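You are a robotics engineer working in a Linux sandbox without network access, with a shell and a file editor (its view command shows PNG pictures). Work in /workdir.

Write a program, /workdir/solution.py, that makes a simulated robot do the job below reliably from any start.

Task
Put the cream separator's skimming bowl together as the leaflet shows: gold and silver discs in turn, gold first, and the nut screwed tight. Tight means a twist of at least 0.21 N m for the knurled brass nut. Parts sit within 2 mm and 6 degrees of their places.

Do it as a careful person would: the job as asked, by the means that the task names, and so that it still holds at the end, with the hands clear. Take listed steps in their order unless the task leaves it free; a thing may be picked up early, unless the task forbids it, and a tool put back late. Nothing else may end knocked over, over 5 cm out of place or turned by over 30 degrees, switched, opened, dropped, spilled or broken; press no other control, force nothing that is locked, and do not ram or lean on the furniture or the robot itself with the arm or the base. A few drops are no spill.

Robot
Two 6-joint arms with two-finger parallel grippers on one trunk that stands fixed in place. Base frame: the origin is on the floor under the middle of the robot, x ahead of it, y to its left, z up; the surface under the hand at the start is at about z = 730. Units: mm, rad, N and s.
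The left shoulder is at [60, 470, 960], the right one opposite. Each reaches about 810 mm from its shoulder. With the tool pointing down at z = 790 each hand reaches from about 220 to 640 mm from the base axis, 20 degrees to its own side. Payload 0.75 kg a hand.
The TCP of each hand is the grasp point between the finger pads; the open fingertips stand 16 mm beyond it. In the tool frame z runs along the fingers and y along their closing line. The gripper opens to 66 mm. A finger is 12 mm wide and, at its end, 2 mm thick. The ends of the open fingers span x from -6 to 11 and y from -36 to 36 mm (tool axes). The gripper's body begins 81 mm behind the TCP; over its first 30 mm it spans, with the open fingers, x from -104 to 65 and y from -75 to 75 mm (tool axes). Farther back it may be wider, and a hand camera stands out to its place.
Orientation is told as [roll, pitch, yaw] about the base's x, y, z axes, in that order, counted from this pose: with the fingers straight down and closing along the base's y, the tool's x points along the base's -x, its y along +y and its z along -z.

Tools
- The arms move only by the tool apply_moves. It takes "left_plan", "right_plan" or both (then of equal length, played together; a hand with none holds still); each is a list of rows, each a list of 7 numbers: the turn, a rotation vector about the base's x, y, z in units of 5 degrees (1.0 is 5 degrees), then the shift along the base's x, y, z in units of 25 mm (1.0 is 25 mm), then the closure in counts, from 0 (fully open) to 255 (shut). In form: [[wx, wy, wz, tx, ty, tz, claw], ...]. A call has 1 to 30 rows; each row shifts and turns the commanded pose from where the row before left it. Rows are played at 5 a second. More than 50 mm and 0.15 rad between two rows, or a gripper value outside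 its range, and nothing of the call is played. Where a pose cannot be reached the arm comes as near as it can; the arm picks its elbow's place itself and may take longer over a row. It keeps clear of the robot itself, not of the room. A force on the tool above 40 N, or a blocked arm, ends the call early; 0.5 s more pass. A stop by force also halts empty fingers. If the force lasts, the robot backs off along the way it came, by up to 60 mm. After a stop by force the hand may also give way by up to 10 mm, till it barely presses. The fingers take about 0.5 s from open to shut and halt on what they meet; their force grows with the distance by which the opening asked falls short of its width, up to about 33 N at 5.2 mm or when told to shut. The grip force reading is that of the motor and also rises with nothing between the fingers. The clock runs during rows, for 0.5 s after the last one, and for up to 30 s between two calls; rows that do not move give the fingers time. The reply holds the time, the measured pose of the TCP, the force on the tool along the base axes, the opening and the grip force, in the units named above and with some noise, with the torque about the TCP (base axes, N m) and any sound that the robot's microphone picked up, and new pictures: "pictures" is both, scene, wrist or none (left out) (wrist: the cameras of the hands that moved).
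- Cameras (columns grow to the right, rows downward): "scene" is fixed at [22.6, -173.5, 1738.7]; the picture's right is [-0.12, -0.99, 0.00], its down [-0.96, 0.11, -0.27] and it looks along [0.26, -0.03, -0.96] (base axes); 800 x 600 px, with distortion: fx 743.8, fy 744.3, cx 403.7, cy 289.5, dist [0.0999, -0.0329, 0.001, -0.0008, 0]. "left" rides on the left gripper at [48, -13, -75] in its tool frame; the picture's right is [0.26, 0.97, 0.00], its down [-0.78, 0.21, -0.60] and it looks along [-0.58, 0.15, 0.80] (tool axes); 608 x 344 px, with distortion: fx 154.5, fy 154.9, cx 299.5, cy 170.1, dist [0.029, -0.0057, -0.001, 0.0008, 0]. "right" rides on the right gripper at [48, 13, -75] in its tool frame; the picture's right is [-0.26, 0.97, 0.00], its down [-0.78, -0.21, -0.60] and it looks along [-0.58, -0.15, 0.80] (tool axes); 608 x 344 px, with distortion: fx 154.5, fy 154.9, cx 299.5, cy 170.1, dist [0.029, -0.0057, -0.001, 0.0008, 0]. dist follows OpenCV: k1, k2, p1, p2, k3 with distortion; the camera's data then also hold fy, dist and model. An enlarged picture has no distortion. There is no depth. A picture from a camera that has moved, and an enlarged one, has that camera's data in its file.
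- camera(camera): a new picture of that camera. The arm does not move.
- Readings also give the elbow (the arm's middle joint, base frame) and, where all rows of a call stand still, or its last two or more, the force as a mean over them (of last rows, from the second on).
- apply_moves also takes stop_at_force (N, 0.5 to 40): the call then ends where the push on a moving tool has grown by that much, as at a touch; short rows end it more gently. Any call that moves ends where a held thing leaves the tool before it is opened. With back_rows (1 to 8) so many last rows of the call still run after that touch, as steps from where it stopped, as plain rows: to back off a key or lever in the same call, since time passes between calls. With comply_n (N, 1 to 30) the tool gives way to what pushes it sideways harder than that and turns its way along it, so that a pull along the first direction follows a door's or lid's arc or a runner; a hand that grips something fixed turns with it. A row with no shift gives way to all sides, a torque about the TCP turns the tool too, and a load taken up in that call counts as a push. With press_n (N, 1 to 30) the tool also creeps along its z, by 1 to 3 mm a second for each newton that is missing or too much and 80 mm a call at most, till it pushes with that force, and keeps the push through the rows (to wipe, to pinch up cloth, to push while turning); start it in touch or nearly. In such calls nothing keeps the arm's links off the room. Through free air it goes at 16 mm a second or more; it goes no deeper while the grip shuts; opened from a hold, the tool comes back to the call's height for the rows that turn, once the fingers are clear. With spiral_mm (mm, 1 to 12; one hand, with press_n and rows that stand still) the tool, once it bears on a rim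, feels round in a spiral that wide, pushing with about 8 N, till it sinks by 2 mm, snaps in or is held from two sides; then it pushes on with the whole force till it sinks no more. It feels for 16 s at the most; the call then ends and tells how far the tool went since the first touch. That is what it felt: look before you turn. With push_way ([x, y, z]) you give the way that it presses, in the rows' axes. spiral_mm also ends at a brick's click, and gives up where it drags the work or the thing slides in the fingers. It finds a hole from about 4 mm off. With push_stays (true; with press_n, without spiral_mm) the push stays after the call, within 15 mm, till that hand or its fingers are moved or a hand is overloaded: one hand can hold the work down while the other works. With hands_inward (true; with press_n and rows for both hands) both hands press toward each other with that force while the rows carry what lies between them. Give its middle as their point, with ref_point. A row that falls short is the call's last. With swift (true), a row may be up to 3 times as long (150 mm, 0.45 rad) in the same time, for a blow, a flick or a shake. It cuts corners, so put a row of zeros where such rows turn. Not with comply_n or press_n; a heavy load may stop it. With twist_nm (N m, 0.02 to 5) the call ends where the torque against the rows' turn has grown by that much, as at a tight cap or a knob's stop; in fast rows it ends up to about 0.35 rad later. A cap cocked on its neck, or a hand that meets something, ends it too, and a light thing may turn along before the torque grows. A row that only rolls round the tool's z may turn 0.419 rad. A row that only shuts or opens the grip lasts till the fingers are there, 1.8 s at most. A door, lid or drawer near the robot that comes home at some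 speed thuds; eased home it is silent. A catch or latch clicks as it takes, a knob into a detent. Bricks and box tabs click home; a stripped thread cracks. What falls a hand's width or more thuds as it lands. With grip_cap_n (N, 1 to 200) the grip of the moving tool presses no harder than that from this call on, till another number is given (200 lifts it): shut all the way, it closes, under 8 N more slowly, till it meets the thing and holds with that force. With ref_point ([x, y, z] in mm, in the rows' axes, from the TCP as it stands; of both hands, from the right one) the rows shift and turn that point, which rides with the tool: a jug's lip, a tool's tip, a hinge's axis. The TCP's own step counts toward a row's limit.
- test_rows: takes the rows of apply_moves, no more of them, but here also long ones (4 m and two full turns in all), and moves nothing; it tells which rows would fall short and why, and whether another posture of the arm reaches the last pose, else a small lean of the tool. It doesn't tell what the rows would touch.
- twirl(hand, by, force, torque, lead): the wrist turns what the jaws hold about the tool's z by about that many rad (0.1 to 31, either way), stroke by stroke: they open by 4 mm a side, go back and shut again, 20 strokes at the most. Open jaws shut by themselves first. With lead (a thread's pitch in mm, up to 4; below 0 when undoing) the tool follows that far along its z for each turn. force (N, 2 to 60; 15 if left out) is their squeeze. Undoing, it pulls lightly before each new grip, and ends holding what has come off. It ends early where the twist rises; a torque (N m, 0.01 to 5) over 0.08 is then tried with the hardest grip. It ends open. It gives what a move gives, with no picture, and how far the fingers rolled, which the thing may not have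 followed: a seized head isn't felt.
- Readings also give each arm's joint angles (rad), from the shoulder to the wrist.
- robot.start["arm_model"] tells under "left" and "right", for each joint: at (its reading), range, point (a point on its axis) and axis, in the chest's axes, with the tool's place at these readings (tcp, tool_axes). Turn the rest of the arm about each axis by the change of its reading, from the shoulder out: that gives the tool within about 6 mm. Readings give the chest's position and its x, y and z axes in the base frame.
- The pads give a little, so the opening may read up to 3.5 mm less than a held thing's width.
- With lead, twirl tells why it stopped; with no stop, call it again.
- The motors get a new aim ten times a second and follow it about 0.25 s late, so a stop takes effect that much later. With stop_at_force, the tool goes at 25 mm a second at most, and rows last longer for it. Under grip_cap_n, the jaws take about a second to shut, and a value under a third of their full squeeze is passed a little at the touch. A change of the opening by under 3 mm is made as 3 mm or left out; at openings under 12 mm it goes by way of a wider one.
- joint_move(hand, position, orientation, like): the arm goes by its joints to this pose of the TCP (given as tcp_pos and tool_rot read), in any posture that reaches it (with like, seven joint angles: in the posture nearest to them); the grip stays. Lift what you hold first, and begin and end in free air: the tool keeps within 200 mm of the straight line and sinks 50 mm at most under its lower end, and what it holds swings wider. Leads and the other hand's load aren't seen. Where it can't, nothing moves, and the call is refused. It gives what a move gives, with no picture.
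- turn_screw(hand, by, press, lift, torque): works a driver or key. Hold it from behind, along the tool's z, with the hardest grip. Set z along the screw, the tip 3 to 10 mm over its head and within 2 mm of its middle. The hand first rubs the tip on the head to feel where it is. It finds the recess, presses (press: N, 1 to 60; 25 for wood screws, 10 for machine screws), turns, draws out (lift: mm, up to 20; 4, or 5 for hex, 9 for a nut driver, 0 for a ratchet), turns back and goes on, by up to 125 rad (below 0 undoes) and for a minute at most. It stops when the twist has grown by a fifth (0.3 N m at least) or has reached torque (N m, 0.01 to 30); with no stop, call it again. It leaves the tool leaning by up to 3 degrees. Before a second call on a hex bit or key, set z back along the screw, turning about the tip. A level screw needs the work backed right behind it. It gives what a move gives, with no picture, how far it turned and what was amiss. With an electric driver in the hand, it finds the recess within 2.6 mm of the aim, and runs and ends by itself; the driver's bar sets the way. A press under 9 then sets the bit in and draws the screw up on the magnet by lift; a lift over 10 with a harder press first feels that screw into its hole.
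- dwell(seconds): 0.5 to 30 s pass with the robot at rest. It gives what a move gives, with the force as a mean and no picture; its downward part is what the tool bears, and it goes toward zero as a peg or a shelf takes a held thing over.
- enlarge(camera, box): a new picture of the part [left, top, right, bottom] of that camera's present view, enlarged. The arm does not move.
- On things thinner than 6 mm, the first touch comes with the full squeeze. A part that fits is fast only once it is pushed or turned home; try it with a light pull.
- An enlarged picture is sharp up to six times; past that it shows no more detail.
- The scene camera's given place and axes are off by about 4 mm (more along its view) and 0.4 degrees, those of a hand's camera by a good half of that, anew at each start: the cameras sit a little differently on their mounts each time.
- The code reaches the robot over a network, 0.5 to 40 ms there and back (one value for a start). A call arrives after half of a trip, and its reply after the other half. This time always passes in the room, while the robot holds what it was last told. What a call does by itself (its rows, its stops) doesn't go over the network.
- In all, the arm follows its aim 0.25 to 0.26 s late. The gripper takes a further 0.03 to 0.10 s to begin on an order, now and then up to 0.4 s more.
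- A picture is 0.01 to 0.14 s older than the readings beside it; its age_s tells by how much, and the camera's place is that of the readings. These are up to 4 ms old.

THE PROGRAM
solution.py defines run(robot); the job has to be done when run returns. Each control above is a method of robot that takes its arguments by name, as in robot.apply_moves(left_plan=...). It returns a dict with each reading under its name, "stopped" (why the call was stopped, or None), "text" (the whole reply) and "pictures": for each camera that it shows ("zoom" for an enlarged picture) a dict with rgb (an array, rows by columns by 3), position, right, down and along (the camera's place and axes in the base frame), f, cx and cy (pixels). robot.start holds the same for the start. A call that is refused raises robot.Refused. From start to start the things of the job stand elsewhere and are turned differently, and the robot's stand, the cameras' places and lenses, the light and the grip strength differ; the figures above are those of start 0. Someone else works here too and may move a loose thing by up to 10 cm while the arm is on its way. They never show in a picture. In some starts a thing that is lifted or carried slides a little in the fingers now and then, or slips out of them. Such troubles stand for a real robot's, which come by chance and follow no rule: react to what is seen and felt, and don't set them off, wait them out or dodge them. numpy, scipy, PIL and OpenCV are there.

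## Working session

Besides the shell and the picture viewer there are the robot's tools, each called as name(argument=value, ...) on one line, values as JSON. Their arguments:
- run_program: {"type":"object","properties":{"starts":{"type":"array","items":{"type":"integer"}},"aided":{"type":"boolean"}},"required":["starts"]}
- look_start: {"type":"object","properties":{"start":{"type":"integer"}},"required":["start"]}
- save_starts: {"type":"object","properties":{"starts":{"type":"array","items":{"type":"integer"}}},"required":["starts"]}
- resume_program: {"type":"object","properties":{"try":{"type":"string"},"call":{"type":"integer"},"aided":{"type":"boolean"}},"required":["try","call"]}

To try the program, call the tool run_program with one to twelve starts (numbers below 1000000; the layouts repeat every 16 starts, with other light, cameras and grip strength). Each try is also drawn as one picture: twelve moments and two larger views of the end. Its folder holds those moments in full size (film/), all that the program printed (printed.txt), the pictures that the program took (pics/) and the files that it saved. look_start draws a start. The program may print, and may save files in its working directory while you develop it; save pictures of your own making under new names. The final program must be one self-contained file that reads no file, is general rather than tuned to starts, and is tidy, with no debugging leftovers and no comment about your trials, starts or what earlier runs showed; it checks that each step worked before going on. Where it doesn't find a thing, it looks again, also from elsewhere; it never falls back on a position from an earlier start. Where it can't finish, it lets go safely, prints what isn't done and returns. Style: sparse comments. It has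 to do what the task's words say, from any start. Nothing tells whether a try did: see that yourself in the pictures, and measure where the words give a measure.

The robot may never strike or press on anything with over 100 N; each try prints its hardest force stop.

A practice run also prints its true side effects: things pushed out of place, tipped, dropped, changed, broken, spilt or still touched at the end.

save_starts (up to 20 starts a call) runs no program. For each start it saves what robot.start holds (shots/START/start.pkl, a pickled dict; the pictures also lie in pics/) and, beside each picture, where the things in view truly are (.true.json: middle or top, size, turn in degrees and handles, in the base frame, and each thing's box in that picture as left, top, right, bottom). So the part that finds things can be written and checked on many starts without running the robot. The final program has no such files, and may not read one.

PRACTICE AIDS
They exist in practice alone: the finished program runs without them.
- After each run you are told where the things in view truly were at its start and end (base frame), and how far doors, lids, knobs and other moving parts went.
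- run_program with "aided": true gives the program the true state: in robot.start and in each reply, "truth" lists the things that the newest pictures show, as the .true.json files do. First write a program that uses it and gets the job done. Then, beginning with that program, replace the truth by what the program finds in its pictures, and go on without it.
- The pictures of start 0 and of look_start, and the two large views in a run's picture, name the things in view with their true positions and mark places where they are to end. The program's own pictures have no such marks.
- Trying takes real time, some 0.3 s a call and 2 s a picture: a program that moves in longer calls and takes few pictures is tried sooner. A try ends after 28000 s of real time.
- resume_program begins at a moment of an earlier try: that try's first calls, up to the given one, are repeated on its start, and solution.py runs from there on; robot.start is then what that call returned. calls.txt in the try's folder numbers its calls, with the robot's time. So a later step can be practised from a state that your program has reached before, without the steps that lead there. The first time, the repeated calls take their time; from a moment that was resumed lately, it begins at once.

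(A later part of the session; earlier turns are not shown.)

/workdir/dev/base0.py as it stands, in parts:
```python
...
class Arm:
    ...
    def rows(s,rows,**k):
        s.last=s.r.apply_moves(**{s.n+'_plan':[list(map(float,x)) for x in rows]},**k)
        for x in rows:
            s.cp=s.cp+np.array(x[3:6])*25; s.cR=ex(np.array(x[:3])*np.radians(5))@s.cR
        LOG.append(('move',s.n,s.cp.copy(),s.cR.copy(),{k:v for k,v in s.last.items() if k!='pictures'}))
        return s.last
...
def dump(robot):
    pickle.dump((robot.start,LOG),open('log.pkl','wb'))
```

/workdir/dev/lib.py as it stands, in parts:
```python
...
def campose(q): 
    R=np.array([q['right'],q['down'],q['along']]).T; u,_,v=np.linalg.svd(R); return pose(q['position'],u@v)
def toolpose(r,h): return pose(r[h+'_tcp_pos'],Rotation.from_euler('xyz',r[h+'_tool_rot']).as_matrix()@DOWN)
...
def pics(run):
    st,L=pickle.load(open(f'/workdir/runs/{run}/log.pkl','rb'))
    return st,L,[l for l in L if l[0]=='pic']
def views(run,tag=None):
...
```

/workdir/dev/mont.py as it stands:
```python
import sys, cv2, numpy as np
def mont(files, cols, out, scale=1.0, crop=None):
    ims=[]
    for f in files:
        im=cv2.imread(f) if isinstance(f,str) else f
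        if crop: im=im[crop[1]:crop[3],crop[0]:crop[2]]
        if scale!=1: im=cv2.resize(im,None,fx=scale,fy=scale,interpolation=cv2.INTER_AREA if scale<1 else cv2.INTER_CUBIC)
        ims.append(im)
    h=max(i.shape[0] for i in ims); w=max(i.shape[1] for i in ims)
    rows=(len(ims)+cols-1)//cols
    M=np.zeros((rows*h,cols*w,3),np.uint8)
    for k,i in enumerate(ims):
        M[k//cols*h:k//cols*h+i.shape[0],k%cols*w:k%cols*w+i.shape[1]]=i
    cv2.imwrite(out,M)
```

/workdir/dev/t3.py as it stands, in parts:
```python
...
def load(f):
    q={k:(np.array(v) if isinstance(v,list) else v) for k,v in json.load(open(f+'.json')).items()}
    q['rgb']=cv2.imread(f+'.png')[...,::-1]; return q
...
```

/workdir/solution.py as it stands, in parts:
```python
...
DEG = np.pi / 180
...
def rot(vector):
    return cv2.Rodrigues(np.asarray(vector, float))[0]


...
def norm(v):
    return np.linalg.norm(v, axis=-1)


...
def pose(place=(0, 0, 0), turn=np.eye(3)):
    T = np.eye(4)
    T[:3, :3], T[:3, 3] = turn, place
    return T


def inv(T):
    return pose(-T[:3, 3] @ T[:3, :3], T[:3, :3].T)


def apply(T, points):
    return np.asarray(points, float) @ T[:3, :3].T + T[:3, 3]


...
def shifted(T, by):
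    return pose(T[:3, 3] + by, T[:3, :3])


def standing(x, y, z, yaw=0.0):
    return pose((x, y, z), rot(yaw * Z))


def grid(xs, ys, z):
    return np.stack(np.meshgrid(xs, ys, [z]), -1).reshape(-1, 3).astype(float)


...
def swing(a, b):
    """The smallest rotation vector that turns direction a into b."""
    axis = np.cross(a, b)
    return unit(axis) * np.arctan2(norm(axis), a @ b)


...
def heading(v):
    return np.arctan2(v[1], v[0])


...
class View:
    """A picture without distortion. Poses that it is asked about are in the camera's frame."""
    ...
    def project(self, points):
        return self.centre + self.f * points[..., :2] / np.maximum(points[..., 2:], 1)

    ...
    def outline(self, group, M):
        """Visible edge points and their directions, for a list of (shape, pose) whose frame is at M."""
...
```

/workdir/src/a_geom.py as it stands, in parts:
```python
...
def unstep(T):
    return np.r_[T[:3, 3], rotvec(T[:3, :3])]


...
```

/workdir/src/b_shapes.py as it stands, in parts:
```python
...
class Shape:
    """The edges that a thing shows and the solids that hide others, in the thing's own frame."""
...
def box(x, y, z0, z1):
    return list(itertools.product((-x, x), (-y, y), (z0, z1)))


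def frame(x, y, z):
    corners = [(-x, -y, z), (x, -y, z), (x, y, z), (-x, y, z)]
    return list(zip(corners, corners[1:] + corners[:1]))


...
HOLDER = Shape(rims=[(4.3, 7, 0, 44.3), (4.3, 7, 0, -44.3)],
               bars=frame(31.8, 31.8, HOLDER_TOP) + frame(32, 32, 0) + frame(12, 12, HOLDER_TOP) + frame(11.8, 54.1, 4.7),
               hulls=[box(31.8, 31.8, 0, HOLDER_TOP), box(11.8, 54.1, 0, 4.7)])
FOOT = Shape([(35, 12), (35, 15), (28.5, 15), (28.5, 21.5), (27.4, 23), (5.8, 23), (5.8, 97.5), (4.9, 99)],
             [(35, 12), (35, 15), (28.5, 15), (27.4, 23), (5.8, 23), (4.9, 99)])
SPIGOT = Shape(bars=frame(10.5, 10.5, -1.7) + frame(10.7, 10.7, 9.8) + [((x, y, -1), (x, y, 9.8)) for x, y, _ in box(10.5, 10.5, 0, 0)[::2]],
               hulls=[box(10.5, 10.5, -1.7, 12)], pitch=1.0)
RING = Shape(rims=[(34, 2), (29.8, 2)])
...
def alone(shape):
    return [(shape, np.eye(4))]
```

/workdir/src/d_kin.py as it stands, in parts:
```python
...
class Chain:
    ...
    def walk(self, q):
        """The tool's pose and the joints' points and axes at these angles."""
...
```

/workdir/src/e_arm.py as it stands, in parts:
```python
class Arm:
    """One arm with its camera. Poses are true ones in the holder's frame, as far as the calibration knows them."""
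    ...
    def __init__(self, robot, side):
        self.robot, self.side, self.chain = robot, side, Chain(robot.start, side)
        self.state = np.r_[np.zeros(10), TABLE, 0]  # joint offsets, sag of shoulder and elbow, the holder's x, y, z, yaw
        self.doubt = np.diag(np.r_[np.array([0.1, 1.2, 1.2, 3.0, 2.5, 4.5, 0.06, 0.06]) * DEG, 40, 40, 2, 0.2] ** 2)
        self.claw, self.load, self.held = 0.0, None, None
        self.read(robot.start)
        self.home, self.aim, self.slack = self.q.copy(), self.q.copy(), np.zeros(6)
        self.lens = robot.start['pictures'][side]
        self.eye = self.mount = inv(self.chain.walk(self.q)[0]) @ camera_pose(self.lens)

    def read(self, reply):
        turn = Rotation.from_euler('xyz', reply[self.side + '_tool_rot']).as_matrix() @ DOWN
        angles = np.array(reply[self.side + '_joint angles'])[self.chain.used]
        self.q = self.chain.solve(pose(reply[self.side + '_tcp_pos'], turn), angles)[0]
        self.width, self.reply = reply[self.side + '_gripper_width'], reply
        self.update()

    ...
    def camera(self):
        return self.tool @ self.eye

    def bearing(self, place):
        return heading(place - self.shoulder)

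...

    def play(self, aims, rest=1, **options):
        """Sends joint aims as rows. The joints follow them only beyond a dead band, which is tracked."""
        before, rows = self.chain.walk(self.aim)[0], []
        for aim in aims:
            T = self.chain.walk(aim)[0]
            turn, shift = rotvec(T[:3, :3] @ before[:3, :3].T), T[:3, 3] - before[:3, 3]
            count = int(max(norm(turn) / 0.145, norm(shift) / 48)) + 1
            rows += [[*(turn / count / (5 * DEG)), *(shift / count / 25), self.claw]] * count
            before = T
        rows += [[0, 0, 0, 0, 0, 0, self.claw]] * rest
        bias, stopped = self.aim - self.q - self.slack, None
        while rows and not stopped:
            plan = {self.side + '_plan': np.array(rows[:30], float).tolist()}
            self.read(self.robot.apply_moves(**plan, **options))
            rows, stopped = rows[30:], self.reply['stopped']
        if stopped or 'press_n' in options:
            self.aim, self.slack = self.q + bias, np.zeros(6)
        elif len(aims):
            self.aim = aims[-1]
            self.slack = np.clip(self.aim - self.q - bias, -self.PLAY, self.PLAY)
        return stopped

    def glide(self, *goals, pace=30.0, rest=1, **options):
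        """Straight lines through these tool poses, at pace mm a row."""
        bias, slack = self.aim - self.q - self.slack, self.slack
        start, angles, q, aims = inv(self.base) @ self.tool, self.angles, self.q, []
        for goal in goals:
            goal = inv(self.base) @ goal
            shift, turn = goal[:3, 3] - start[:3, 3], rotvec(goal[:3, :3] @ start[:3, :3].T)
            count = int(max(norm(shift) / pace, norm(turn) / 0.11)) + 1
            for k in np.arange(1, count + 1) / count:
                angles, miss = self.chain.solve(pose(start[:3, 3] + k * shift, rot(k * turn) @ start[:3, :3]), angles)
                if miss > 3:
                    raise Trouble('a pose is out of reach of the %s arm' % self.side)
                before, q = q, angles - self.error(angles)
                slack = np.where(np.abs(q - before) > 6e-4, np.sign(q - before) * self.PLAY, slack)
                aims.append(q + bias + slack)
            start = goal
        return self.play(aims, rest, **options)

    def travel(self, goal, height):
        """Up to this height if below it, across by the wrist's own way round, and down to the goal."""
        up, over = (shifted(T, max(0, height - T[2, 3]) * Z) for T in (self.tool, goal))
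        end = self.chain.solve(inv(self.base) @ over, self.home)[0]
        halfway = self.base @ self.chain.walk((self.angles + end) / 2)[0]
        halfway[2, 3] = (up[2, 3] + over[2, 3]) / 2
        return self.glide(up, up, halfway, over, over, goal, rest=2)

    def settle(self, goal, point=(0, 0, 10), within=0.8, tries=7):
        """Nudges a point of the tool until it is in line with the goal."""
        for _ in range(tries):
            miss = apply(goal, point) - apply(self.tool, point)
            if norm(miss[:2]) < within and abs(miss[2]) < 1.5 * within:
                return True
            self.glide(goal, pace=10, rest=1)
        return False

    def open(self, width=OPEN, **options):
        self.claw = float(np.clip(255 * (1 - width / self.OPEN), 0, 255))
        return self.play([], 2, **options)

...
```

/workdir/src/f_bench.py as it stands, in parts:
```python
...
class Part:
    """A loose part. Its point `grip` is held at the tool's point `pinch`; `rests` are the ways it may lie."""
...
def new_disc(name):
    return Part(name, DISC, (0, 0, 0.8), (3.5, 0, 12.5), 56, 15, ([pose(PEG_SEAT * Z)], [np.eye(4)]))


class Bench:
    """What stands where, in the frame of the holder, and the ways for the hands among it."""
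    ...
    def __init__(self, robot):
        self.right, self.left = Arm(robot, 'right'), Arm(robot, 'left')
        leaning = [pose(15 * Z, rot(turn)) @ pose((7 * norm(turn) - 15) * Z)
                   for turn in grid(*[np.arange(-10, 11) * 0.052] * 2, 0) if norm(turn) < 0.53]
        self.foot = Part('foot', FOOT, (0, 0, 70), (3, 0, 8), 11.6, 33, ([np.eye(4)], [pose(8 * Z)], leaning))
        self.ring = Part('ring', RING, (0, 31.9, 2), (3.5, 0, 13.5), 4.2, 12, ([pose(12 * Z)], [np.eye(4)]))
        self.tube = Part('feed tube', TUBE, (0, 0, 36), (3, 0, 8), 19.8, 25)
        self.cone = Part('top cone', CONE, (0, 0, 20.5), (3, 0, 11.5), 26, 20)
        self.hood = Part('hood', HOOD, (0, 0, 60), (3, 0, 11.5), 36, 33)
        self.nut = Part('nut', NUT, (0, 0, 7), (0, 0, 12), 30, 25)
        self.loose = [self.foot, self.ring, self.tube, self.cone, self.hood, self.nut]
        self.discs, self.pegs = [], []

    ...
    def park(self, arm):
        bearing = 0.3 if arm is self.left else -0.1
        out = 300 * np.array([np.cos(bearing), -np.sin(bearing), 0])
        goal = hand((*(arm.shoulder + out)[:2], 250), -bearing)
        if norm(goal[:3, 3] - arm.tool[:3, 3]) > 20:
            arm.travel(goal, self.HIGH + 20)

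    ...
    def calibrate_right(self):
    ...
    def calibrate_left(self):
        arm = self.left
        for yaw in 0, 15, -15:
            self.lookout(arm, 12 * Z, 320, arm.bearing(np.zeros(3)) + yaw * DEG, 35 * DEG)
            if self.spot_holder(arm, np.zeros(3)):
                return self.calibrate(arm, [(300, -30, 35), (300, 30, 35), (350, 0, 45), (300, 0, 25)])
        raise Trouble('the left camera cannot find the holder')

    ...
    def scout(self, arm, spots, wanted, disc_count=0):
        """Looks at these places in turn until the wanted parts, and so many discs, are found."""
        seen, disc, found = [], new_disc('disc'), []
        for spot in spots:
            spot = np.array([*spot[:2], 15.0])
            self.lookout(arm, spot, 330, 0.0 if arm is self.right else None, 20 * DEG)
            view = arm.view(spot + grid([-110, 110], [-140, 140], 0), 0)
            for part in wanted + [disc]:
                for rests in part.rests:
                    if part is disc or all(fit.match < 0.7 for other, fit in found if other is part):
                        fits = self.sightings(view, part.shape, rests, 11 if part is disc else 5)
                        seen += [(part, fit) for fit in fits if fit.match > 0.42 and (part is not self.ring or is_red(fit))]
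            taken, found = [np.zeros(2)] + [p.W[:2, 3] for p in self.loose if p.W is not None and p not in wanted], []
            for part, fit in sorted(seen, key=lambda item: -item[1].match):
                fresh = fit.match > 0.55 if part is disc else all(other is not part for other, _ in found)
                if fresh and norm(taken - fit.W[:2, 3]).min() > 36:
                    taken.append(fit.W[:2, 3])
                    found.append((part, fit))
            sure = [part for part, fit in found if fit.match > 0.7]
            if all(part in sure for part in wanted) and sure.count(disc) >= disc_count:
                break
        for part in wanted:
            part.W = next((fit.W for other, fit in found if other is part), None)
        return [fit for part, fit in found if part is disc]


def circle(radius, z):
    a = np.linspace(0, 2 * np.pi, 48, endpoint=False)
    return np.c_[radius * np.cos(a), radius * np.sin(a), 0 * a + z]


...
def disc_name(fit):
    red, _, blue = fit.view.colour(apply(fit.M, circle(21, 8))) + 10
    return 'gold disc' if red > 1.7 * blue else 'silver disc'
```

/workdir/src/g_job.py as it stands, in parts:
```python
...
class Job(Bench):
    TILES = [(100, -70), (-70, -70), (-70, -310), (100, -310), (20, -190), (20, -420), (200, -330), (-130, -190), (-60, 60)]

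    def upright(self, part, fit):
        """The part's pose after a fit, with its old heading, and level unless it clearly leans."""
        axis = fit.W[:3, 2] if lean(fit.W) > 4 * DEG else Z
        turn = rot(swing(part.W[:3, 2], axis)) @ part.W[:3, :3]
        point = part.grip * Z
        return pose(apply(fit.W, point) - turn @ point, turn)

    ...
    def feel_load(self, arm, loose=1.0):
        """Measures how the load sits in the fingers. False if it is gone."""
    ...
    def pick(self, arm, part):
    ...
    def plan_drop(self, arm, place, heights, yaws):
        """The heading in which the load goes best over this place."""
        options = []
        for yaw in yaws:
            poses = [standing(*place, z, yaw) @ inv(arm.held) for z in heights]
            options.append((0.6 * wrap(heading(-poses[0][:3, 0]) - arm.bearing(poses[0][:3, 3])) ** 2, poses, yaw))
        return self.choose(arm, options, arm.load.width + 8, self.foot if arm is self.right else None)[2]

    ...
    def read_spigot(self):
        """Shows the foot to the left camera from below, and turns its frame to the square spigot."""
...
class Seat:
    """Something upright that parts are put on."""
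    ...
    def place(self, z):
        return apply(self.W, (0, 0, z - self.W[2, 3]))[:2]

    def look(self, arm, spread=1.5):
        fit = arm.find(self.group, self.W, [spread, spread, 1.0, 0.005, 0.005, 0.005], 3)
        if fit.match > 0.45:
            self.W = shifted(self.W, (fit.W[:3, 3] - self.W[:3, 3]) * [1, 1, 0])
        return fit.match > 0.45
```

```bash
cd /workdir; python3 - <<'E'
import re
def sub(f,a,b,n=1):
    s=open(f).read(); assert a in s,(f,a); open(f,'w').write(s.replace(a,b) if n==0 else s.replace(a,b,n))
sub('src/b_shapes.py','''FOOT = Shape([(35, 12), (35, 15), (28.5, 15), (28.5, 21.5), (27.4, 23), (5.8, 23), (5.8, 97.5), (4.9, 99)],
             [(35, 12), (35, 15), (28.5, 15), (27.4, 23), (5.8, 23), (4.9, 99)])
SPIGOT = Shape(bars=frame(10.5, 10.5, -1.7) + frame(10.7, 10.7, 9.8) + [((x, y, -1), (x, y, 9.8)) for x, y, _ in box(10.5, 10.5, 0, 0)[::2]],
               hulls=[box(10.5, 10.5, -1.7, 12)], pitch=1.0)''','''FOOT = Shape([(35, 14), (35, 17), (28.5, 17), (28.5, 23.5), (27.4, 25), (5.8, 25), (5.8, 97.5), (4.9, 99)],
             [(35, 14), (35, 17), (28.5, 17), (27.4, 25), (5.8, 25), (4.9, 99)])
SPIGOT = Shape(bars=frame(10.5, 10.5, 0.3) + frame(10.7, 10.7, 11.8)
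               + [((x, y, 1), (x, y, 11.8)) for x, y, _ in box(10.5, 10.5, 0, 0)[::2]],
               hulls=[box(10.5, 10.5, 0.3, 14)], pitch=1.0)''')
sub('src/e_arm.py','''self.home, self.aim, self.slack = self.q.copy(), self.q.copy(), np.zeros(6)''','''self.home, self.aim, self.bias, self.slack = self.q.copy(), self.q.copy(), np.zeros(6), np.zeros(6)''')
sub('src/e_arm.py','''def play(self, aims, rest=1, **options):
        """Sends joint aims as rows. The joints follow them only beyond a dead band, which is tracked."""''','''def play(self, aims, rest=1, trust=1.0, **options):
        """Sends joint aims as rows. The joints follow with a dead band and a bias, which is learnt with this trust."""''')
sub('src/e_arm.py','''        bias, stopped = self.aim - self.q - self.slack, None
''','''        stopped = None
''')
sub('src/e_arm.py','''            self.aim, self.slack = self.q + bias, np.zeros(6)
        elif len(aims):
            self.aim = aims[-1]
            self.slack = np.clip(self.aim - self.q - bias, -self.PLAY, self.PLAY)
''','''            self.aim, self.slack = self.q + self.bias, np.zeros(6)
        elif len(aims):
            self.aim = aims[-1]
            self.slack = np.clip(self.aim - self.q - self.bias, -self.PLAY, self.PLAY)
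            self.bias = self.bias + trust * (self.aim - self.q - self.slack - self.bias)
''')
sub('src/e_arm.py','''        bias, slack = self.aim - self.q - self.slack, self.slack
        start, angles, q, aims = inv(self.base) @ self.tool, self.angles, self.q, []''','''        start, angles, q, slack, aims = inv(self.base) @ self.tool, self.angles, self.q, self.slack, []''')
sub('src/e_arm.py','aims.append(q + bias + slack)','aims.append(q + self.bias + slack)')
sub('src/e_arm.py','self.glide(goal, pace=10, rest=1)','self.glide(goal, pace=10, trust=0.5)')
sub('src/f_bench.py',"Part('foot', FOOT, (0, 0, 70)","Part('foot', FOOT, (0, 0, 50)")
sub('src/f_bench.py','''leaning = [pose(15 * Z, rot(turn)) @ pose((7 * norm(turn) - 15) * Z)''','''leaning = [pose(15 * Z, rot(turn)) @ pose((7 * norm(turn) - 16.5) * Z)''')
sub('src/f_bench.py','''view = arm.view(spot + grid([-110, 110], [-140, 140], 0), 0)''','''view = arm.view(spot + grid([-115, 110], [-140, 140], 0), 0)''')
sub('src/g_job.py','''TILES = [(100, -70), (-70, -70), (-70, -310), (100, -310), (20, -190), (20, -420), (200, -330), (-130, -190), (-60, 60)]''','''TILES = [(100, -60), (-110, -60), (-110, -310), (100, -310), (0, -190), (0, -420), (200, -330), (-190, -190), (-60, 70)]''')
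E
cat > dev/dbg.py <<'E'


# ================= DEV ONLY =================
import pickle, os, time, traceback, io, base64, zlib
np.set_printoptions(precision=1,suppress=True,linewidth=200)
class D: log=open('log.txt','w'); n=0; views=[]; robot=None; calls=0; t=0; quiet=0; truth=None; keep=[]; tag=''
def say(*a):
    print('%4d %4.0f'%(D.calls,D.t),*['%.2f'%x if isinstance(x,float) else x for x in a],file=D.log,flush=True)
def fmt(W): return '%s lean %s yaw %.0f'%(W[:3,3],swing(Z,W[:3,2]*np.sign(W[2,2]))[:2]/DEG,heading(W[:3,0])/DEG)
def snap(view,group,M,text):
    im=np.ascontiguousarray(view.rgb[...,::-1].astype('u1'))
    if group:
        p,_=view.outline(group,M)
        for u in view.project(apply(M,p)): cv2.circle(im,tuple(np.int32(u*16)),11,(255,0,255),-1,cv2.LINE_AA,4)
    D.n+=1; cv2.putText(im,'%d c%d %s'%(D.n,D.calls,text),(4,14),0,0.5,(0,255,255),1,cv2.LINE_AA)
    os.makedirs('v',exist_ok=True); cv2.imwrite('v/%04d.jpg'%D.n,im,[1,88]); return D.n
def nameof(group): return '+'.join(dict.fromkeys(k for s,_ in group for k,v in globals().items() if v is s))
_locate=View.locate
def locate(self,group,M,spread,tries=3):
    f=_locate(self,group,M,spread,tries)
    if not D.quiet:
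        n=snap(self,group,f.M,'%s %.2f'%(nameof(group),f.match))
        say('  v%d'%n,nameof(group)[-14:],'m %.2f n %d'%(f.match,f.count),fmt(self.camera@f.M),'d',(self.camera@f.M)[:3,3]-(self.camera@M)[:3,3])
    return f
View.locate=locate
_sightings=Bench.sightings
def sightings(self,view,*a,**k):
    D.quiet+=1
    try: return _sightings(self,view,*a,**k)
    finally: D.quiet-=1
Bench.sightings=sightings
_view=Arm.view
def view(self,*a,**k):
    v=_view(self,*a,**k); v.call=D.calls
    D.views.append(dict(call=D.calls,side=self.side,f=v.f,centre=v.centre,camera=v.camera,eye=self.eye,width=self.width,q=self.q,held=self.held,state=self.state.copy(),tag=D.tag))
    return v
Arm.view=view
class Spy:
    def __init__(s,r): s.r=r; s.start=r.start; s.Refused=r.Refused; D.robot=s; D.truth=r.start.get('truth'); D.t=r.start.get('t',0); D.all={}; s.note(r.start)
    def note(s,out):
        for t in out.get('truth') or []:
            D.all[t['name']+(str([round(v/40) for v in t['centre'][:2]]) if 'disc' in t['name'] else '')]=t
        if out.get('truth'): D.truth=out['truth']
    def __getattr__(s,n):
        def f(**k):
            out=getattr(s.r,n)(**k)
            if n!='test_rows': D.calls+=1
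            D.t=out.get('t',D.t)
            if out.get('stopped'): say('  STOP',n,out['stopped'])
            extra=[l for l in out['text'].split('\n') if not l.startswith(('t:','left_','right_','chest','left joints','right joints'))]
            if n not in('enlarge','camera') and extra: say('  TEXT',n,extra)
            s.note(out)
            return out
        return f
def truth(name): return [t for k,t in D.all.items() if name in k]
def finish():
    pickle.dump((D.views,getattr(D,'all',None),D.keep),open('views.pkl','wb'))
class Pk(pickle.Pickler):
    def persistent_id(s,o):
        if isinstance(o,Spy): return 'robot'
        if isinstance(o,Shape) or isinstance(o,type) and o.__module__==Shape.__module__: return next(k for k,v in globals().items() if v is o)
        if isinstance(o,View): return 'none'
        if isinstance(o,np.ndarray) and o.ndim==3 and o.size>1e5: return 'rgb'
class Up(pickle.Unpickler):
    def persistent_load(s,k): return {'robot':D.robot,'none':None,'rgb':np.zeros((344,608,3),'u1')}[k] if k in('robot','none','rgb') else globals()[k]
def checkpoint(job,name=''):
    os.makedirs('ck',exist_ok=True)
    with open('ck/%d.pkl'%D.calls,'wb') as f: Pk(f).dump((job,D.calls))
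    say('CHECKPOINT',name)
def restore():
    job,D.calls=Up(io.BytesIO(zlib.decompress(base64.b64decode(SAVED)))).load(); return job
E
cat > dev/mk.sh <<'E'
#!/bin/sh
# mk.sh exp.py [RUN CALL]
cd /workdir; cat src/[a-z]_*.py dev/dbg.py $1 > solution.py
if [ -n "$2" ]; then python3 -c "
import zlib,base64,glob
print('SAVED=%r'%base64.b64encode(zlib.compress(open(sorted(glob.glob('runs/$2*/ck/$3.pkl'))[-1],'rb').read())))" >> solution.py; else echo "SAVED=None" >> solution.py; fi
python3 -m py_compile solution.py
E
cat > dev/x2.py <<'E'
def run(robot):
    robot=Spy(robot)
    try:
        if SAVED: b=restore(); a=b.right; l=b.left
        else:
            b=Job(robot); a=b.right; l=b.left
            b.park(l); b.calibrate_right()
            b.scout(a,b.TILES,b.loose)
            for p in b.loose: say(p.name,p.W is not None and fmt(p.W))
            b.park(a); b.calibrate_left()
            for f in b.scout(l,[(-40,200),(-40,110),(-40,290)],[],9):
                d=new_disc(disc_name(f)); d.W=f.W; b.discs.append(d); say(d.name,fmt(d.W))
            b.park(l)
            b.pick(a,b.foot); b.read_spigot()
            checkpoint(b)
        seat=Seat(alone(HOLDER),np.eye(4)); place=seat.place(25)
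        yaw=b.plan_drop(a,place,(45,13),np.arange(4)*np.pi/2)
        at=lambda z,d=(0,0): standing(*(place+d),z,yaw)@inv(a.held)
        a.travel(at(60),at(75)[2,3])
        for d in (0,0),(2.5,0),(0,-2.5),(-2,2),(0,0):
            b.feel_load(a); seat.look(a); place=seat.place(25)
            a.glide(at(30,d),pace=8,rest=2); ok=a.settle(at(30,d),a.held[:3,3],0.7)
            say('SETTLED',d,ok,fmt(a.tool@a.held),place,a.reply['right_contact_force'])
            a.play([],3,press_n=6,spiral_mm=4,push_way=[0,0,-1])
            say('PRESSED',fmt(a.tool@a.held),a.reply['right_contact_force'])
            b.feel_load(a)
            a.glide(shifted(a.tool,20*Z),pace=5,trust=0); a.glide(at(55),rest=2)
    except Trouble as e: say('TROUBLE',e); print(e)
    except Exception: traceback.print_exc()
    finish()
E
dev/mk.sh dev/x2.py
```

```text
(no output)
```

run_program(starts=[0], aided=true)

```text
start 0: the program ran to its end; ended at 280 s after 129 calls; force stops 0; side effects: sb foot is still touched; picture: runs/016_start0/film.png
truly, at the start (base frame, mm): bowl foot with spindle middle [239.0, -201.0, 779.0], turned -111.0 degrees; red sealing ring middle [358.0, -277.0, 744.0], turned -52.0 degrees; feed tube middle [569.0, -455.0, 757.0], turned -35.0 degrees; gold cone disc middle [363.0, 22.0, 760.0], turned -95.0 degrees; silver cone disc middle [269.0, -57.0, 760.0], turned -95.0 degrees; gold cone disc middle [283.0, 116.0, 760.0], turned -95.0 degrees; silver cone disc middle [449.0, 15.0, 760.0], turned -95.0 degrees; gold cone disc middle [356.0, -64.0, 760.0], turned -95.0 degrees; silver cone disc middle [370.0, 109.0, 760.0], turned -95.0 degrees; gold cone disc middle [442.0, -71.0, 760.0], turned -95.0 degrees; silver cone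 disc middle [276.0, 29.0, 760.0], turned -95.0 degrees; gold cone disc middle [456.0, 102.0, 760.0], turned -95.0 degrees; white top cone middle [275.0, -384.0, 743.0], turned -110.0 degrees; bowl hood middle [410.0, -541.0, 763.0], turned -90.0 degrees; knurled brass nut middle [337.0, -497.0, 737.0], turned 161.0 degrees; square socket rest middle [455.0, -295.0, 740.0], turned -90.0 degrees
truly, at the end (base frame, mm): bowl foot with spindle middle [403.0, -162.0, 826.0], turned -90.0 degrees; red sealing ring middle [358.0, -277.0, 744.0], turned -52.0 degrees; feed tube middle [569.0, -455.0, 757.0], turned -35.0 degrees; gold cone disc middle [363.0, 22.0, 760.0], turned -95.0 degrees; silver cone disc middle [269.0, -57.0, 760.0], turned -95.0 degrees; gold cone disc middle [283.0, 116.0, 760.0], turned -95.0 degrees; silver cone disc middle [449.0, 15.0, 760.0], turned -95.0 degrees; gold cone disc middle [356.0, -64.0, 760.0], turned -95.0 degrees; silver cone disc middle [370.0, 109.0, 760.0], turned -95.0 degrees; gold cone disc middle [442.0, -71.0, 760.0], turned -95.0 degrees; silver cone disc middle [276.0, 29.0, 760.0], turned -95.0 degrees; gold cone disc middle [456.0, 102.0, 760.0], turned -95.0 degrees; white top cone middle [275.0, -384.0, 743.0], turned -110.0 degrees; bowl hood middle [410.0, -541.0, 763.0], turned -90.0 degrees; knurled brass nut middle [337.0, -497.0, 737.0], turned 161.0 degrees; pegged seal rest middle [358.0, -277.0, 739.0], turned -52.0 degrees
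```

```bash
cd /workdir; cat runs/016*/printed.txt | cut -c1-200; awk '/GRIP/{p=1} p' runs/016*/log.txt | cut -c1-330
```

```text
  63  143 GRIP foot 10.90 33.50
  65  145   v17 FOOT m 0.86 n 176 [-165.2  -45.9   78.5] lean [0.2 0.3] yaw 60 d [ 0.6 -0.3  0.7]
  65  145 HELD [ 2.   0.3 57.1] lean [-0.5 -0.4] yaw -180
  69  155   v18 FOOT m 0.79 n 139 [-50.   44.7 223.2] lean [-1.   0.1] yaw 45 d [-0.8  4.6  0.1]
  69  155 SPIGOT 9 0.68 9.00 0.68 0.48
  71  157   v19 FOOT m 0.78 n 136 [-50.   45.1 223.2] lean [-0.9  0.4] yaw 74 d [-0.3  4.8  0.1]
  71  157 SPIGOT 11 0.75 10.00 1.42 0.98
  72  162 CHECKPOINT 
  74  165   v20 FOOT m 0.87 n 178 [ -1.4  -0.2 113.7] lean [ 0.9 -0.5] yaw 90 d [ 0.7 -0.1 -0.4]
  75  165   v21 HOLDER m 0.75 n 90 [ 0.4 -0.5  0.1] lean [ 0.1 -0. ] yaw 0 d [ 0.4 -0.5  0.1]
  83  174 SETTLED (0, 0) False [ 1.3 -0.9 29.6] lean [-0.1 -0.2] yaw 90 [ 0.4 -0.5] [1.4, -0.1, -2.9]
  84  192   TEXT apply_moves ['the right tool went since the first touch: [-5.4, -2.8, -6.1]']
  84  192 PRESSED [-1.  -0.3 20.7] lean [ 0.5 -0.9] yaw 90 [-0.6, -2.2, 0.1]
  85  192   v22 FOOT m 0.88 n 173 [-0.9 -1.4 72. ] lean [ 0.5 -1.5] yaw 90 d [ 0.9 -0.6  1.3]
  88  195   v23 FOOT m 0.85 n 172 [-3.9 -0.3 93.5] lean [ 1.1 -0.3] yaw 91 d [ 0.5 -0.1  0.1]
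  89  195   v24 HOLDER m 0.79 n 80 [ 0.4 -0.3  0.1] lean [ 0. -0.] yaw 0 d [0.  0.2 0.1]
  97  203 SETTLED (2.5, 0) False [ 2.8 -0.7 29.1] lean [-0.1 -0.1] yaw 90 [ 0.4 -0.3] [3.2, 2.4, -2.1]
  98  215   STOP apply_moves stopped in row 3 (right hand): it sank and bears again, or is held from two sides; the commanded pose is now the measured one
  98  215   TEXT apply_moves ['the right tool went since the first touch: [-5.4, -2.5, -12.5]', 'stopped in row 3 (right hand): it sank and bears again, or is held from two sides; the commanded pose is now the measured one']
  98  215 PRESSED [ 0.5  0.1 14. ] lean [ 0.5 -0.7] yaw 90 [-1.5, -1.8, 3.5]
  99  215   v25 FOOT m 0.86 n 173 [ 0.6 -0.6 64.9] lean [ 0.3 -0.1] yaw 90 d [ 0.6 -0.2  0.9]
 102  218   v26 FOOT m 0.87 n 169 [-0.5 -3.  97.2] lean [ 1.7 -0.1] yaw 90 d [ 0.7 -0.3 -0.2]
 103  218   v27 HOLDER m 0.81 n 67 [ 0.6 -0.2  0.1] lean [ 0. -0.] yaw 0 d [0.2 0.2 0.1]
 106  221 SETTLED (0, -2.5) True [ 0.7 -2.6 29.3] lean [-0.1  0.1] yaw 90 [ 0.6 -0.2] [-2.1, -1.6, -0.3]
 107  237   STOP apply_moves stopped in row 3 (right hand): it sank and bears again, or is held from two sides; the commanded pose is now the measured one
 107  237   TEXT apply_moves ['the right tool went since the first touch: [-1.0, -0.6, 0.0]', 'stopped in row 3 (right hand): it sank and bears again, or is held from two sides; the commanded pose is now the measured one']
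 107  237 PRESSED [-0.1 -0.4 14.8] lean [ 0.7 -1. ] yaw 90 [-0.6, 0.3, 1.4]
 108  237   v28 FOOT m 0.87 n 171 [-0.1 -0.9 65.1] lean [ 0.5 -0.4] yaw 90 d [0.9 0.1 0.3]
 111  241   v29 FOOT m 0.89 n 166 [-0.7 -3.7 96.5] lean [ 2.1 -0.7] yaw 89 d [ 0.6 -0.5 -0.4]
 112  241   v30 HOLDER m 0.82 n 64 [ 0.7 -0.6  0.1] lean [ 0. -0.] yaw 0 d [ 0.1 -0.5  0.1]
 116  245 SETTLED (-2, 2) True [-1.2  1.8 29.5] lean [-0.1 -0. ] yaw 90 [ 0.7 -0.6] [2.8, 2.4, -2.7]
 117  257   STOP apply_moves stopped in row 3 (right hand): it sank and bears again, or is held from two sides; the commanded pose is now the measured one
 117  257   TEXT apply_moves ['the right tool went since the first touch: [-2.2, -6.4, -12.4]', 'stopped in row 3 (right hand): it sank and bears again, or is held from two sides; the commanded pose is now the measured one']
 117  257 PRESSED [ 0.8  0.1 14.4] lean [ 1.5 -1.1] yaw 90 [-1.2, -0.8, 4.5]
 118  257   v31 FOOT m 0.87 n 169 [ 0.9 -1.3 64.9] lean [ 0.3 -0.2] yaw 90 d [ 1.1 -0.   0.6]
 121  260   v32 FOOT m 0.90 n 166 [-1.3 -3.6 98.4] lean [ 1.5 -0.6] yaw 90 d [ 0.7 -0.3 -0.4]
 122  260   v33 HOLDER m 0.81 n 59 [ 0.5 -0.5  0. ] lean [-0. -0.] yaw 0 d [-0.2  0.1  0. ]
 125  264 SETTLED (0, 0) True [ 0.9 -0.2 29.2] lean [-0. -0.] yaw 90 [ 0.5 -0.5] [2.9, 3.2, -2.8]
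 126  277   STOP apply_moves stopped in row 3 (right hand): it sank and bears again, or is held from two sides; the commanded pose is now the measured one
 126  277   TEXT apply_moves ['the right tool went since the first touch: [-3.8, -2.7, -12.8]', 'stopped in row 3 (right hand): it sank and bears again, or is held from two sides; the commanded pose is now the measured one']
 126  277 PRESSED [ 0.4  0.1 13.9] lean [ 0.5 -0.9] yaw 90 [0.6, 0.9, 2.1]
 127  277   v34 FOOT m 0.87 n 169 [ 0.1 -0.5 64.7] lean [ 0.2 -0.1] yaw 90 d [ 0.4 -0.1  0.8]
```

```bash
cd /workdir; cat > dev/x3.py <<'E'
def run(robot):
    robot=Spy(robot)
    try:
        b=restore(); a=b.right; l=b.left
        seat=Seat(alone(HOLDER),np.eye(4)); place=seat.place(25)
        yaw=b.plan_drop(a,place,(45,13),np.arange(4)*np.pi/2)
        R=rot(-a.bearing(np.zeros(3))*Z)
        at=lambda z,d=(0,0): standing(*(place+d),z,yaw)@inv(a.held)
        err=lambda z: R@((a.tool@a.held)[:3,3]-[*place,z])
        a.travel(at(50),at(75)[2,3]); D.quiet=1
        for n in range(10):
            b.feel_load(a); seat.look(a); place=seat.place(25); E=[]
            for k,z in enumerate((41,37,34,31,28)):
                a.glide(at(z),pace=3,rest=1,trust=1/(k+1)); E.append(err(z)); D.keep.append((n,z,a.aim,a.q,a.bias,a.slack))
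            a.glide(at(19),pace=1.5,rest=1,trust=0); E.append(err(19)); D.keep.append((n,19,a.aim,a.q,a.bias,a.slack))
            say(*E,a.reply['right_contact_force'])
            a.glide(at(50),pace=5,trust=0)
    except Trouble as e: say('TROUBLE',e); print(e)
    except Exception: traceback.print_exc()
    finish()
E
dev/mk.sh dev/x3.py 016 72
```

```text
(no output)
```

resume_program(try="016_start0", call=72)

```text
start 0: the program ran to its end; ended at 263 s after 91 calls; force stops 0; side effects: sb foot is still touched; picture: runs/017_start0/film.png
truly, at the start (base frame, mm): bowl foot with spindle middle [239.0, -201.0, 779.0], turned -111.0 degrees; red sealing ring middle [358.0, -277.0, 744.0], turned -52.0 degrees; feed tube middle [569.0, -455.0, 757.0], turned -35.0 degrees; gold cone disc middle [363.0, 22.0, 760.0], turned -95.0 degrees; silver cone disc middle [269.0, -57.0, 760.0], turned -95.0 degrees; gold cone disc middle [283.0, 116.0, 760.0], turned -95.0 degrees; silver cone disc middle [449.0, 15.0, 760.0], turned -95.0 degrees; gold cone disc middle [356.0, -64.0, 760.0], turned -95.0 degrees; silver cone disc middle [370.0, 109.0, 760.0], turned -95.0 degrees; gold cone disc middle [442.0, -71.0, 760.0], turned -95.0 degrees; silver cone disc middle [276.0, 29.0, 760.0], turned -95.0 degrees; gold cone disc middle [456.0, 102.0, 760.0], turned -95.0 degrees; white top cone middle [275.0, -384.0, 743.0], turned -110.0 degrees; bowl hood middle [410.0, -541.0, 763.0], turned -90.0 degrees; knurled brass nut middle [337.0, -497.0, 737.0], turned 161.0 degrees; square socket rest middle [455.0, -295.0, 740.0], turned -90.0 degrees
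truly, at the end (base frame, mm): bowl foot with spindle middle [404.0, -161.0, 821.0], turned -90.0 degrees; red sealing ring middle [358.0, -277.0, 744.0], turned -52.0 degrees; feed tube middle [569.0, -455.0, 757.0], turned -35.0 degrees; gold cone disc middle [363.0, 22.0, 760.0], turned -95.0 degrees; silver cone disc middle [269.0, -57.0, 760.0], turned -95.0 degrees; gold cone disc middle [283.0, 116.0, 760.0], turned -95.0 degrees; silver cone disc middle [449.0, 15.0, 760.0], turned -95.0 degrees; gold cone disc middle [356.0, -64.0, 760.0], turned -95.0 degrees; silver cone disc middle [370.0, 109.0, 760.0], turned -95.0 degrees; gold cone disc middle [442.0, -71.0, 760.0], turned -95.0 degrees; silver cone disc middle [276.0, 29.0, 760.0], turned -95.0 degrees; gold cone disc middle [456.0, 102.0, 760.0], turned -95.0 degrees; white top cone middle [275.0, -384.0, 743.0], turned -110.0 degrees; bowl hood middle [410.0, -541.0, 763.0], turned -90.0 degrees; knurled brass nut middle [337.0, -497.0, 737.0], turned 161.0 degrees; pegged seal rest middle [358.0, -277.0, 739.0], turned -52.0 degrees
```

```bash
cd /workdir; cat runs/017*/printed.txt | cut -c1-200; cat runs/017*/log.txt | cut -c1-230; python3 - <<'E'
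import pickle,glob,numpy as np
np.set_printoptions(precision=1,suppress=True,linewidth=200)
K=pickle.load(open(glob.glob('runs/017*/views.pkl')[0],'rb'))[2]
for i,(n,z,aim,q,b,s) in enumerate(K[6:24]): print(n,z,'daim',(aim-K[5+i][2])*1e3,'aim-q',(aim-q)*1e3)
E
```

```text
  81  174 [-4.5  0.7 -2.7] [-0.  -1.  -0.2] [ 0.9 -0.4  1. ] [ 2.  -0.2  0.9] [ 0.4 -0.  -0.7] [0.5 0.2 5.9] [-4.7, -4.3, 14.9]
  90  183 [ 0.8  0.3 -0.7] [ 0.7  0.6 -0.5] [-0.7  0.4  0.1] [-0.4  0.3  0.5] [0.  0.4 0.5] [-0.4  0.6  0.5] [0.8, 0.1, 0.6]
  99  194 [-1.  -0.3 -0.5] [-2.3  0.4 -0.6] [0.9 0.3 0.3] [ 1.2  0.2 -0.1] [1.3 0.4 0.9] [1.4 0.1 6.3] [-3.7, -2.1, 17.2]
 108  203 [ 0.  -0.3 -0.3] [0.6 0.4 0.7] [-0.6  0.5  0.2] [-1.2  0.4 -1.4] [-0.5  0.4 -1. ] [-0.9  0.6 -1.1] [0.2, 0.1, -0.1]
 117  213 [-1.1  0.6 -2.1] [0.9 0.7 0.3] [ 1.  -0.7  0.5] [ 0.4 -0.4  0.8] [ 0.4 -0.5  0.2] [0.4 0.2 5.3] [-3.8, -3.8, 14.7]
 126  222 [ 0.5 -0.   1.1] [ 0.2 -0.2 -0.7] [-0.1  0.1 -0.9] [-0.9  0.1 -0.8] [ 0.  -0.1 -2.1] [-1.1  0.6 -0.9] [0.3, -0.4, 0.9]
 135  232 [-1.6 -0.3 -3.3] [-0.8  0.5 -1.3] [ 0.4 -0.7  0.7] [ 0.5 -0.7  0.6] [ 0.5 -0.7  0.5] [0.9 0.3 5.9] [-4.1, -3.6, 11.9]
 144  242 [ 0.1  0.4 -0.8] [ 0.6 -0.3  1.2] [ 0.1 -0.1  0.9] [ 0.2 -0.1  1.1] [ 0.7 -0.3  0.7] [-1.2  0.4 -0.8] [0.3, -0.4, -0.3]
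 153  252 [-1.5  0.9 -2.4] [-1.9 -0.3  0. ] [-1.2 -0.1 -0.1] [0.9 0.  0.2] [ 0.6 -0.2  0.9] [0.8 0.4 6.3] [-2.6, -2.0, 13.6]
 162  261 [0.7 0.8 1.4] [0.7 0.9 0.7] [-0.3 -1.1 -0.2] [-0.  -0.4 -0.7] [-0.8 -0.5 -0.3] [0.1 0.5 6. ] [-6.5, -5.0, 11.8]
1 41 daim [  1.6 -61.4  -7.1  -0.3  44.1   0.6] aim-q [  5.5 -13.4  -3.7 -13.8  -5.   16. ]
1 37 daim [ -0.2  20.6   8.3  -0.9 -12.1   1.2] aim-q [  5.3   6.2  -8.6 -16.    4.6  17.9]
1 34 daim [-0.2  6.1 -3.9 -1.2 -2.2  1.1] aim-q [  4.5   8.5 -15.  -15.1   3.9  18.4]
1 31 daim [-0.8  6.4  0.2 -0.1 -7.1  0.6] aim-q [  4.8   8.6 -13.5 -17.3   0.8  21.2]
1 28 daim [ 0.3  5.9  1.4 -0.6 -7.3  1. ] aim-q [  5.    8.2 -12.2 -17.9  -0.   22.1]
1 19 daim [  0.2  16.8  11.   -0.7 -21.8   1.1] aim-q [  4.3   8.6  -6.3 -17.4  -1.9  13.8]
2 41 daim [  5.3 -25.2 -45.8 -10.2  88.9   8. ] aim-q [  7.6   8.7 -16.5 -18.9   3.6  15.1]
2 37 daim [ 1.9  8.3 -1.5 -3.  -8.6 -3.8] aim-q [  5.8   6.9 -15.8 -16.9  -6.2  11.9]
2 34 daim [ -3.    5.2   8.1   1.4 -11.7  -1.4] aim-q [  2.6   8.5  -8.8 -14.4  -0.9   9.8]
2 31 daim [-0.7  5.3  2.6  0.9 -7.3 -1. ] aim-q [  2.2   6.9  -7.  -13.5  -0.6   8.9]
2 28 daim [-0.4  5.3  2.6  0.6 -7.2 -0.6] aim-q [  1.9   9.7  -7.5 -14.   -0.4  10. ]
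2 19 daim [ -0.3  16.6   5.4   0.  -21.4   0.3] aim-q [  1.3  20.1  -4.8 -11.8 -11.8   9.8]
3 41 daim [  2.9 -59.8  -8.9  -0.1  45.9  -0.1] aim-q [  6.   -9.3  -9.8 -13.6  -0.   14.8]
3 37 daim [-0.2 24.8  3.   1.6 -9.2  3. ] aim-q [  5.6  12.8 -13.6 -14.6   5.9  16.7]
3 34 daim [-0.4  7.3 -3.9 -1.1 -3.4  1.2] aim-q [  4.9  13.  -18.3 -15.7   4.5  17.6]
3 31 daim [-0.7  6.   0.8 -0.5 -7.8  0.8] aim-q [  4.1   8.8 -16.7 -15.2   1.   17.7]
3 28 daim [-1.7  5.3  7.7 -0.2 -7.6  0.5] aim-q [  2.4  10.3 -11.6 -15.2   3.5  13.2]
3 19 daim [ -0.1  16.4   5.1  -0.4 -21.4  -0.9] aim-q [  2.3   9.2 -10.1 -16.3   0.4  12.6]
```

```bash
cd /workdir; ls runs/*/log.pkl; cat > dev/t16.py <<'E'
import sys; sys.path.insert(0,'dev')
from lib import *
np.set_printoptions(precision=2)
for s in range(6):
    st=pickle.load(open(f'shots/{s}/start.pkl','rb'))
    for h in ('right','left'):
        M=inv(toolpose(st,h))@campose(st['pictures'][h])
        if s==0 and h=='right': M0=M; print(st['pictures'][h]['position'],st['pictures'][h]['along'],st['right_tool_rot'])
        if h=='right': d=unstep(M@inv(M0)); print(s,h,M[:3,3],d[:3],d[3:]*1e3)
for run in [f.split('/')[1] for f in sorted(glob.glob('runs/*/log.pkl'))][-3:]:
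    st,L,P=pics(run)
    h='right'; M0=inv(toolpose(st,h))@campose(st['pictures'][h])
    d=np.array([unstep(inv(toolpose(l[4],h))@campose(l[3])@inv(M0)) for l in P if l[1]==h])*[1,1,1,1e3,1e3,1e3]
    if len(d): print(run,len(d),np.median(d,0),d.std(0))
E
python3 dev/t16.py
```

```text
runs/004_start0/log.pkl
runs/005_start0/log.pkl
runs/005_start4/log.pkl
runs/005_start9/log.pkl
runs/007_start7/log.pkl
[ 372.2 -398.9 1044.7] [ 0.57 -0.15 -0.81] [-0.002, 0.012, -0.003]
0 right [ 47.14  12.91 -74.97] [-0.  0.  0.] [0. 0. 0.]
1 right [ 48.4   12.38 -74.81] [ 1.16 -0.64  0.07] [ 2.41 -1.1  -1.54]
2 right [ 47.61  12.22 -74.68] [ 0.47 -0.93  0.24] [ 3.24 -0.03  0.05]
3 right [ 47.4   12.12 -74.64] [ 0.16 -0.99  0.22] [ 3.33 -1.13 -1.01]
4 right [ 48.5   12.63 -74.69] [ 1.25 -0.46  0.18] [ 3.18 -1.21 -1.27]
5 right [ 47.32  12.39 -74.59] [ 0.16 -0.78  0.31] [ 3.78 -0.14 -0.4 ]
005_start4 79 [-0.21  0.06  0.05 -0.33  0.11  0.72] [0.19 0.19 0.16 0.64 0.61 0.69]
005_start9 79 [-0.03  0.09 -0.08 -0.89  1.14  0.3 ] [0.15 0.21 0.15 0.67 0.61 0.6 ]
007_start7 3 [-0.45  0.2  -0.18  0.78 -1.26  0.65] [0.3  0.2  0.1  0.63 0.88 0.38]
```

```bash
cd /workdir; cat > dev/t16.py <<'E'
import sys; sys.path.insert(0,'dev')
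from lib import *
np.set_printoptions(precision=3)
for run in [f.split('/')[1] for f in sorted(glob.glob('runs/*/log.pkl'))][:3]:
    st,L,P=pics(run)
    h='right'; M0=inv(toolpose(st,h))@campose(st['pictures'][h])
    MM=[inv(toolpose(l[4],h))@campose(l[3]) for l in P if l[1]==h]
    print(run,len(MM),M0[:3,3],np.median([m[:3,3] for m in MM],0),np.std([m[:3,3] for m in MM],0),np.median([unstep(m@inv(M0))[3:] for m in MM],0)*1e3)
print(P[0][3]['along'],P[0][3]['position'],P[0][4]['right_tool_rot'],P[0][4]['right_tcp_pos'])
print(open('shots/0/pics/'+sorted(f for f in __import__('os').listdir('shots/0/pics') if f.endswith('right.json'))[0]).read()[:500])
E
python3 dev/t16.py
```

```text
004_start0 5 [ 47.142  12.911 -74.966] [ 47.221  12.853 -74.493] [0. 0. 0.] [0.294 0.107 0.418]
005_start0 79 [ 47.142  12.911 -74.966] [ 47.212  12.94  -74.684] [0.142 0.258 0.177] [ 0.899  0.085 -0.612]
005_start4 79 [ 48.499  12.627 -74.687] [ 48.24   12.704 -74.632] [0.18  0.202 0.16 ] [-0.331  0.107  0.72 ]
[ 0.579 -0.16  -0.799] [ 318.6 -179.4 1034.7] [-0.012, -0.002, 0.003] [367.2, -192.7, 960.4]
{"position": [372.2, -398.9, 1044.7], "right": [0.2592, 0.9658, -0.002], "down": [0.7822, -0.2087, 0.587], "along": [0.5664, -0.1538, -0.8096], "f": 154.5, "cx": 299.5, "cy": 170.1, "fy": 154.9, "dist": [0.029, -0.0057, -0.001, 0.0008, 0], "model": "radial", "age_s": 0.133}
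```

```bash
cd /workdir; cat > dev/x3.py <<'E'
def run(robot):
    robot=Spy(robot)
    b=restore(); a=b.right; l=b.left
    np.set_printoptions(precision=2)
    def probe(tag):
        a.play([],3); r=a.reply; T=a.chain.walk(a.q)[0]; F=a.chain.walk(np.array(r['right_joint angles'])[a.chain.used])[0]
        a.view(); P=a.chain.walk(a.q)[0]
        say(tag,a.width,'read-pic',unstep(inv(P)@T)*[1,1,1,1e3,1e3,1e3],'joints-pic',unstep(inv(P)@F)*[1,1,1,1e3,1e3,1e3])
    probe('held'); probe('held')
    a.travel(standing(-165,-42,40,1.5)@inv(a.held),150); probe('held'); probe('held')
    a.glide(standing(-165,-42,0,1.5)@inv(a.held),pace=6); probe('down')
    a.open(30); probe('30'); probe('30'); a.open(); probe('66'); probe('66')
    a.glide(shifted(a.tool,100*Z)); probe('up'); a.open(0); probe('shut'); a.open(20); probe('20');a.open(45); probe('45')
E
dev/mk.sh dev/x3.py 016 72
```

```text
(no output)
```

resume_program(try="016_start0", call=72)

```text
start 0: the program ran to its end; ended at 191 s after 34 calls; force stops 0; side effects: none; picture: runs/018_start0/film.png
truly, at the start (base frame, mm): bowl foot with spindle middle [239.0, -201.0, 779.0], turned -111.0 degrees; red sealing ring middle [358.0, -277.0, 744.0], turned -52.0 degrees; feed tube middle [569.0, -455.0, 757.0], turned -35.0 degrees; gold cone disc middle [363.0, 22.0, 760.0], turned -95.0 degrees; silver cone disc middle [269.0, -57.0, 760.0], turned -95.0 degrees; gold cone disc middle [283.0, 116.0, 760.0], turned -95.0 degrees; silver cone disc middle [449.0, 15.0, 760.0], turned -95.0 degrees; gold cone disc middle [356.0, -64.0, 760.0], turned -95.0 degrees; silver cone disc middle [370.0, 109.0, 760.0], turned -95.0 degrees; gold cone disc middle [442.0, -71.0, 760.0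], turned -95.0 degrees; silver cone disc middle [276.0, 29.0, 760.0], turned -95.0 degrees; gold cone disc middle [456.0, 102.0, 760.0], turned -95.0 degrees; white top cone middle [275.0, -384.0, 743.0], turned -110.0 degrees; bowl hood middle [410.0, -541.0, 763.0], turned -90.0 degrees; knurled brass nut middle [337.0, -497.0, 737.0], turned 161.0 degrees; square socket rest middle [455.0, -295.0, 740.0], turned -90.0 degrees
truly, at the end (base frame, mm): bowl foot with spindle middle [238.0, -201.0, 779.0], turned -94.0 degrees; red sealing ring middle [358.0, -277.0, 744.0], turned -52.0 degrees; feed tube middle [569.0, -455.0, 757.0], turned -35.0 degrees; gold cone disc middle [363.0, 22.0, 760.0], turned -95.0 degrees; silver cone disc middle [269.0, -57.0, 760.0], turned -95.0 degrees; gold cone disc middle [283.0, 116.0, 760.0], turned -95.0 degrees; silver cone disc middle [449.0, 15.0, 760.0], turned -95.0 degrees; gold cone disc middle [356.0, -64.0, 760.0], turned -95.0 degrees; silver cone disc middle [370.0, 109.0, 760.0], turned -95.0 degrees; gold cone disc middle [442.0, -71.0, 760.0], turned -95.0 degrees; silver cone disc middle [276.0, 29.0, 760.0], turned -95.0 degrees; gold cone disc middle [456.0, 102.0, 760.0], turned -95.0 degrees; bowl hood middle [410.0, -541.0, 763.0], turned -90.0 degrees; knurled brass nut middle [337.0, -497.0, 737.0], turned 161.0 degrees; pegged seal rest middle [358.0, -277.0, 739.0], turned -52.0 degrees; short end board middle [405.0, 395.0, 769.0], turned -90.0 degrees
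```

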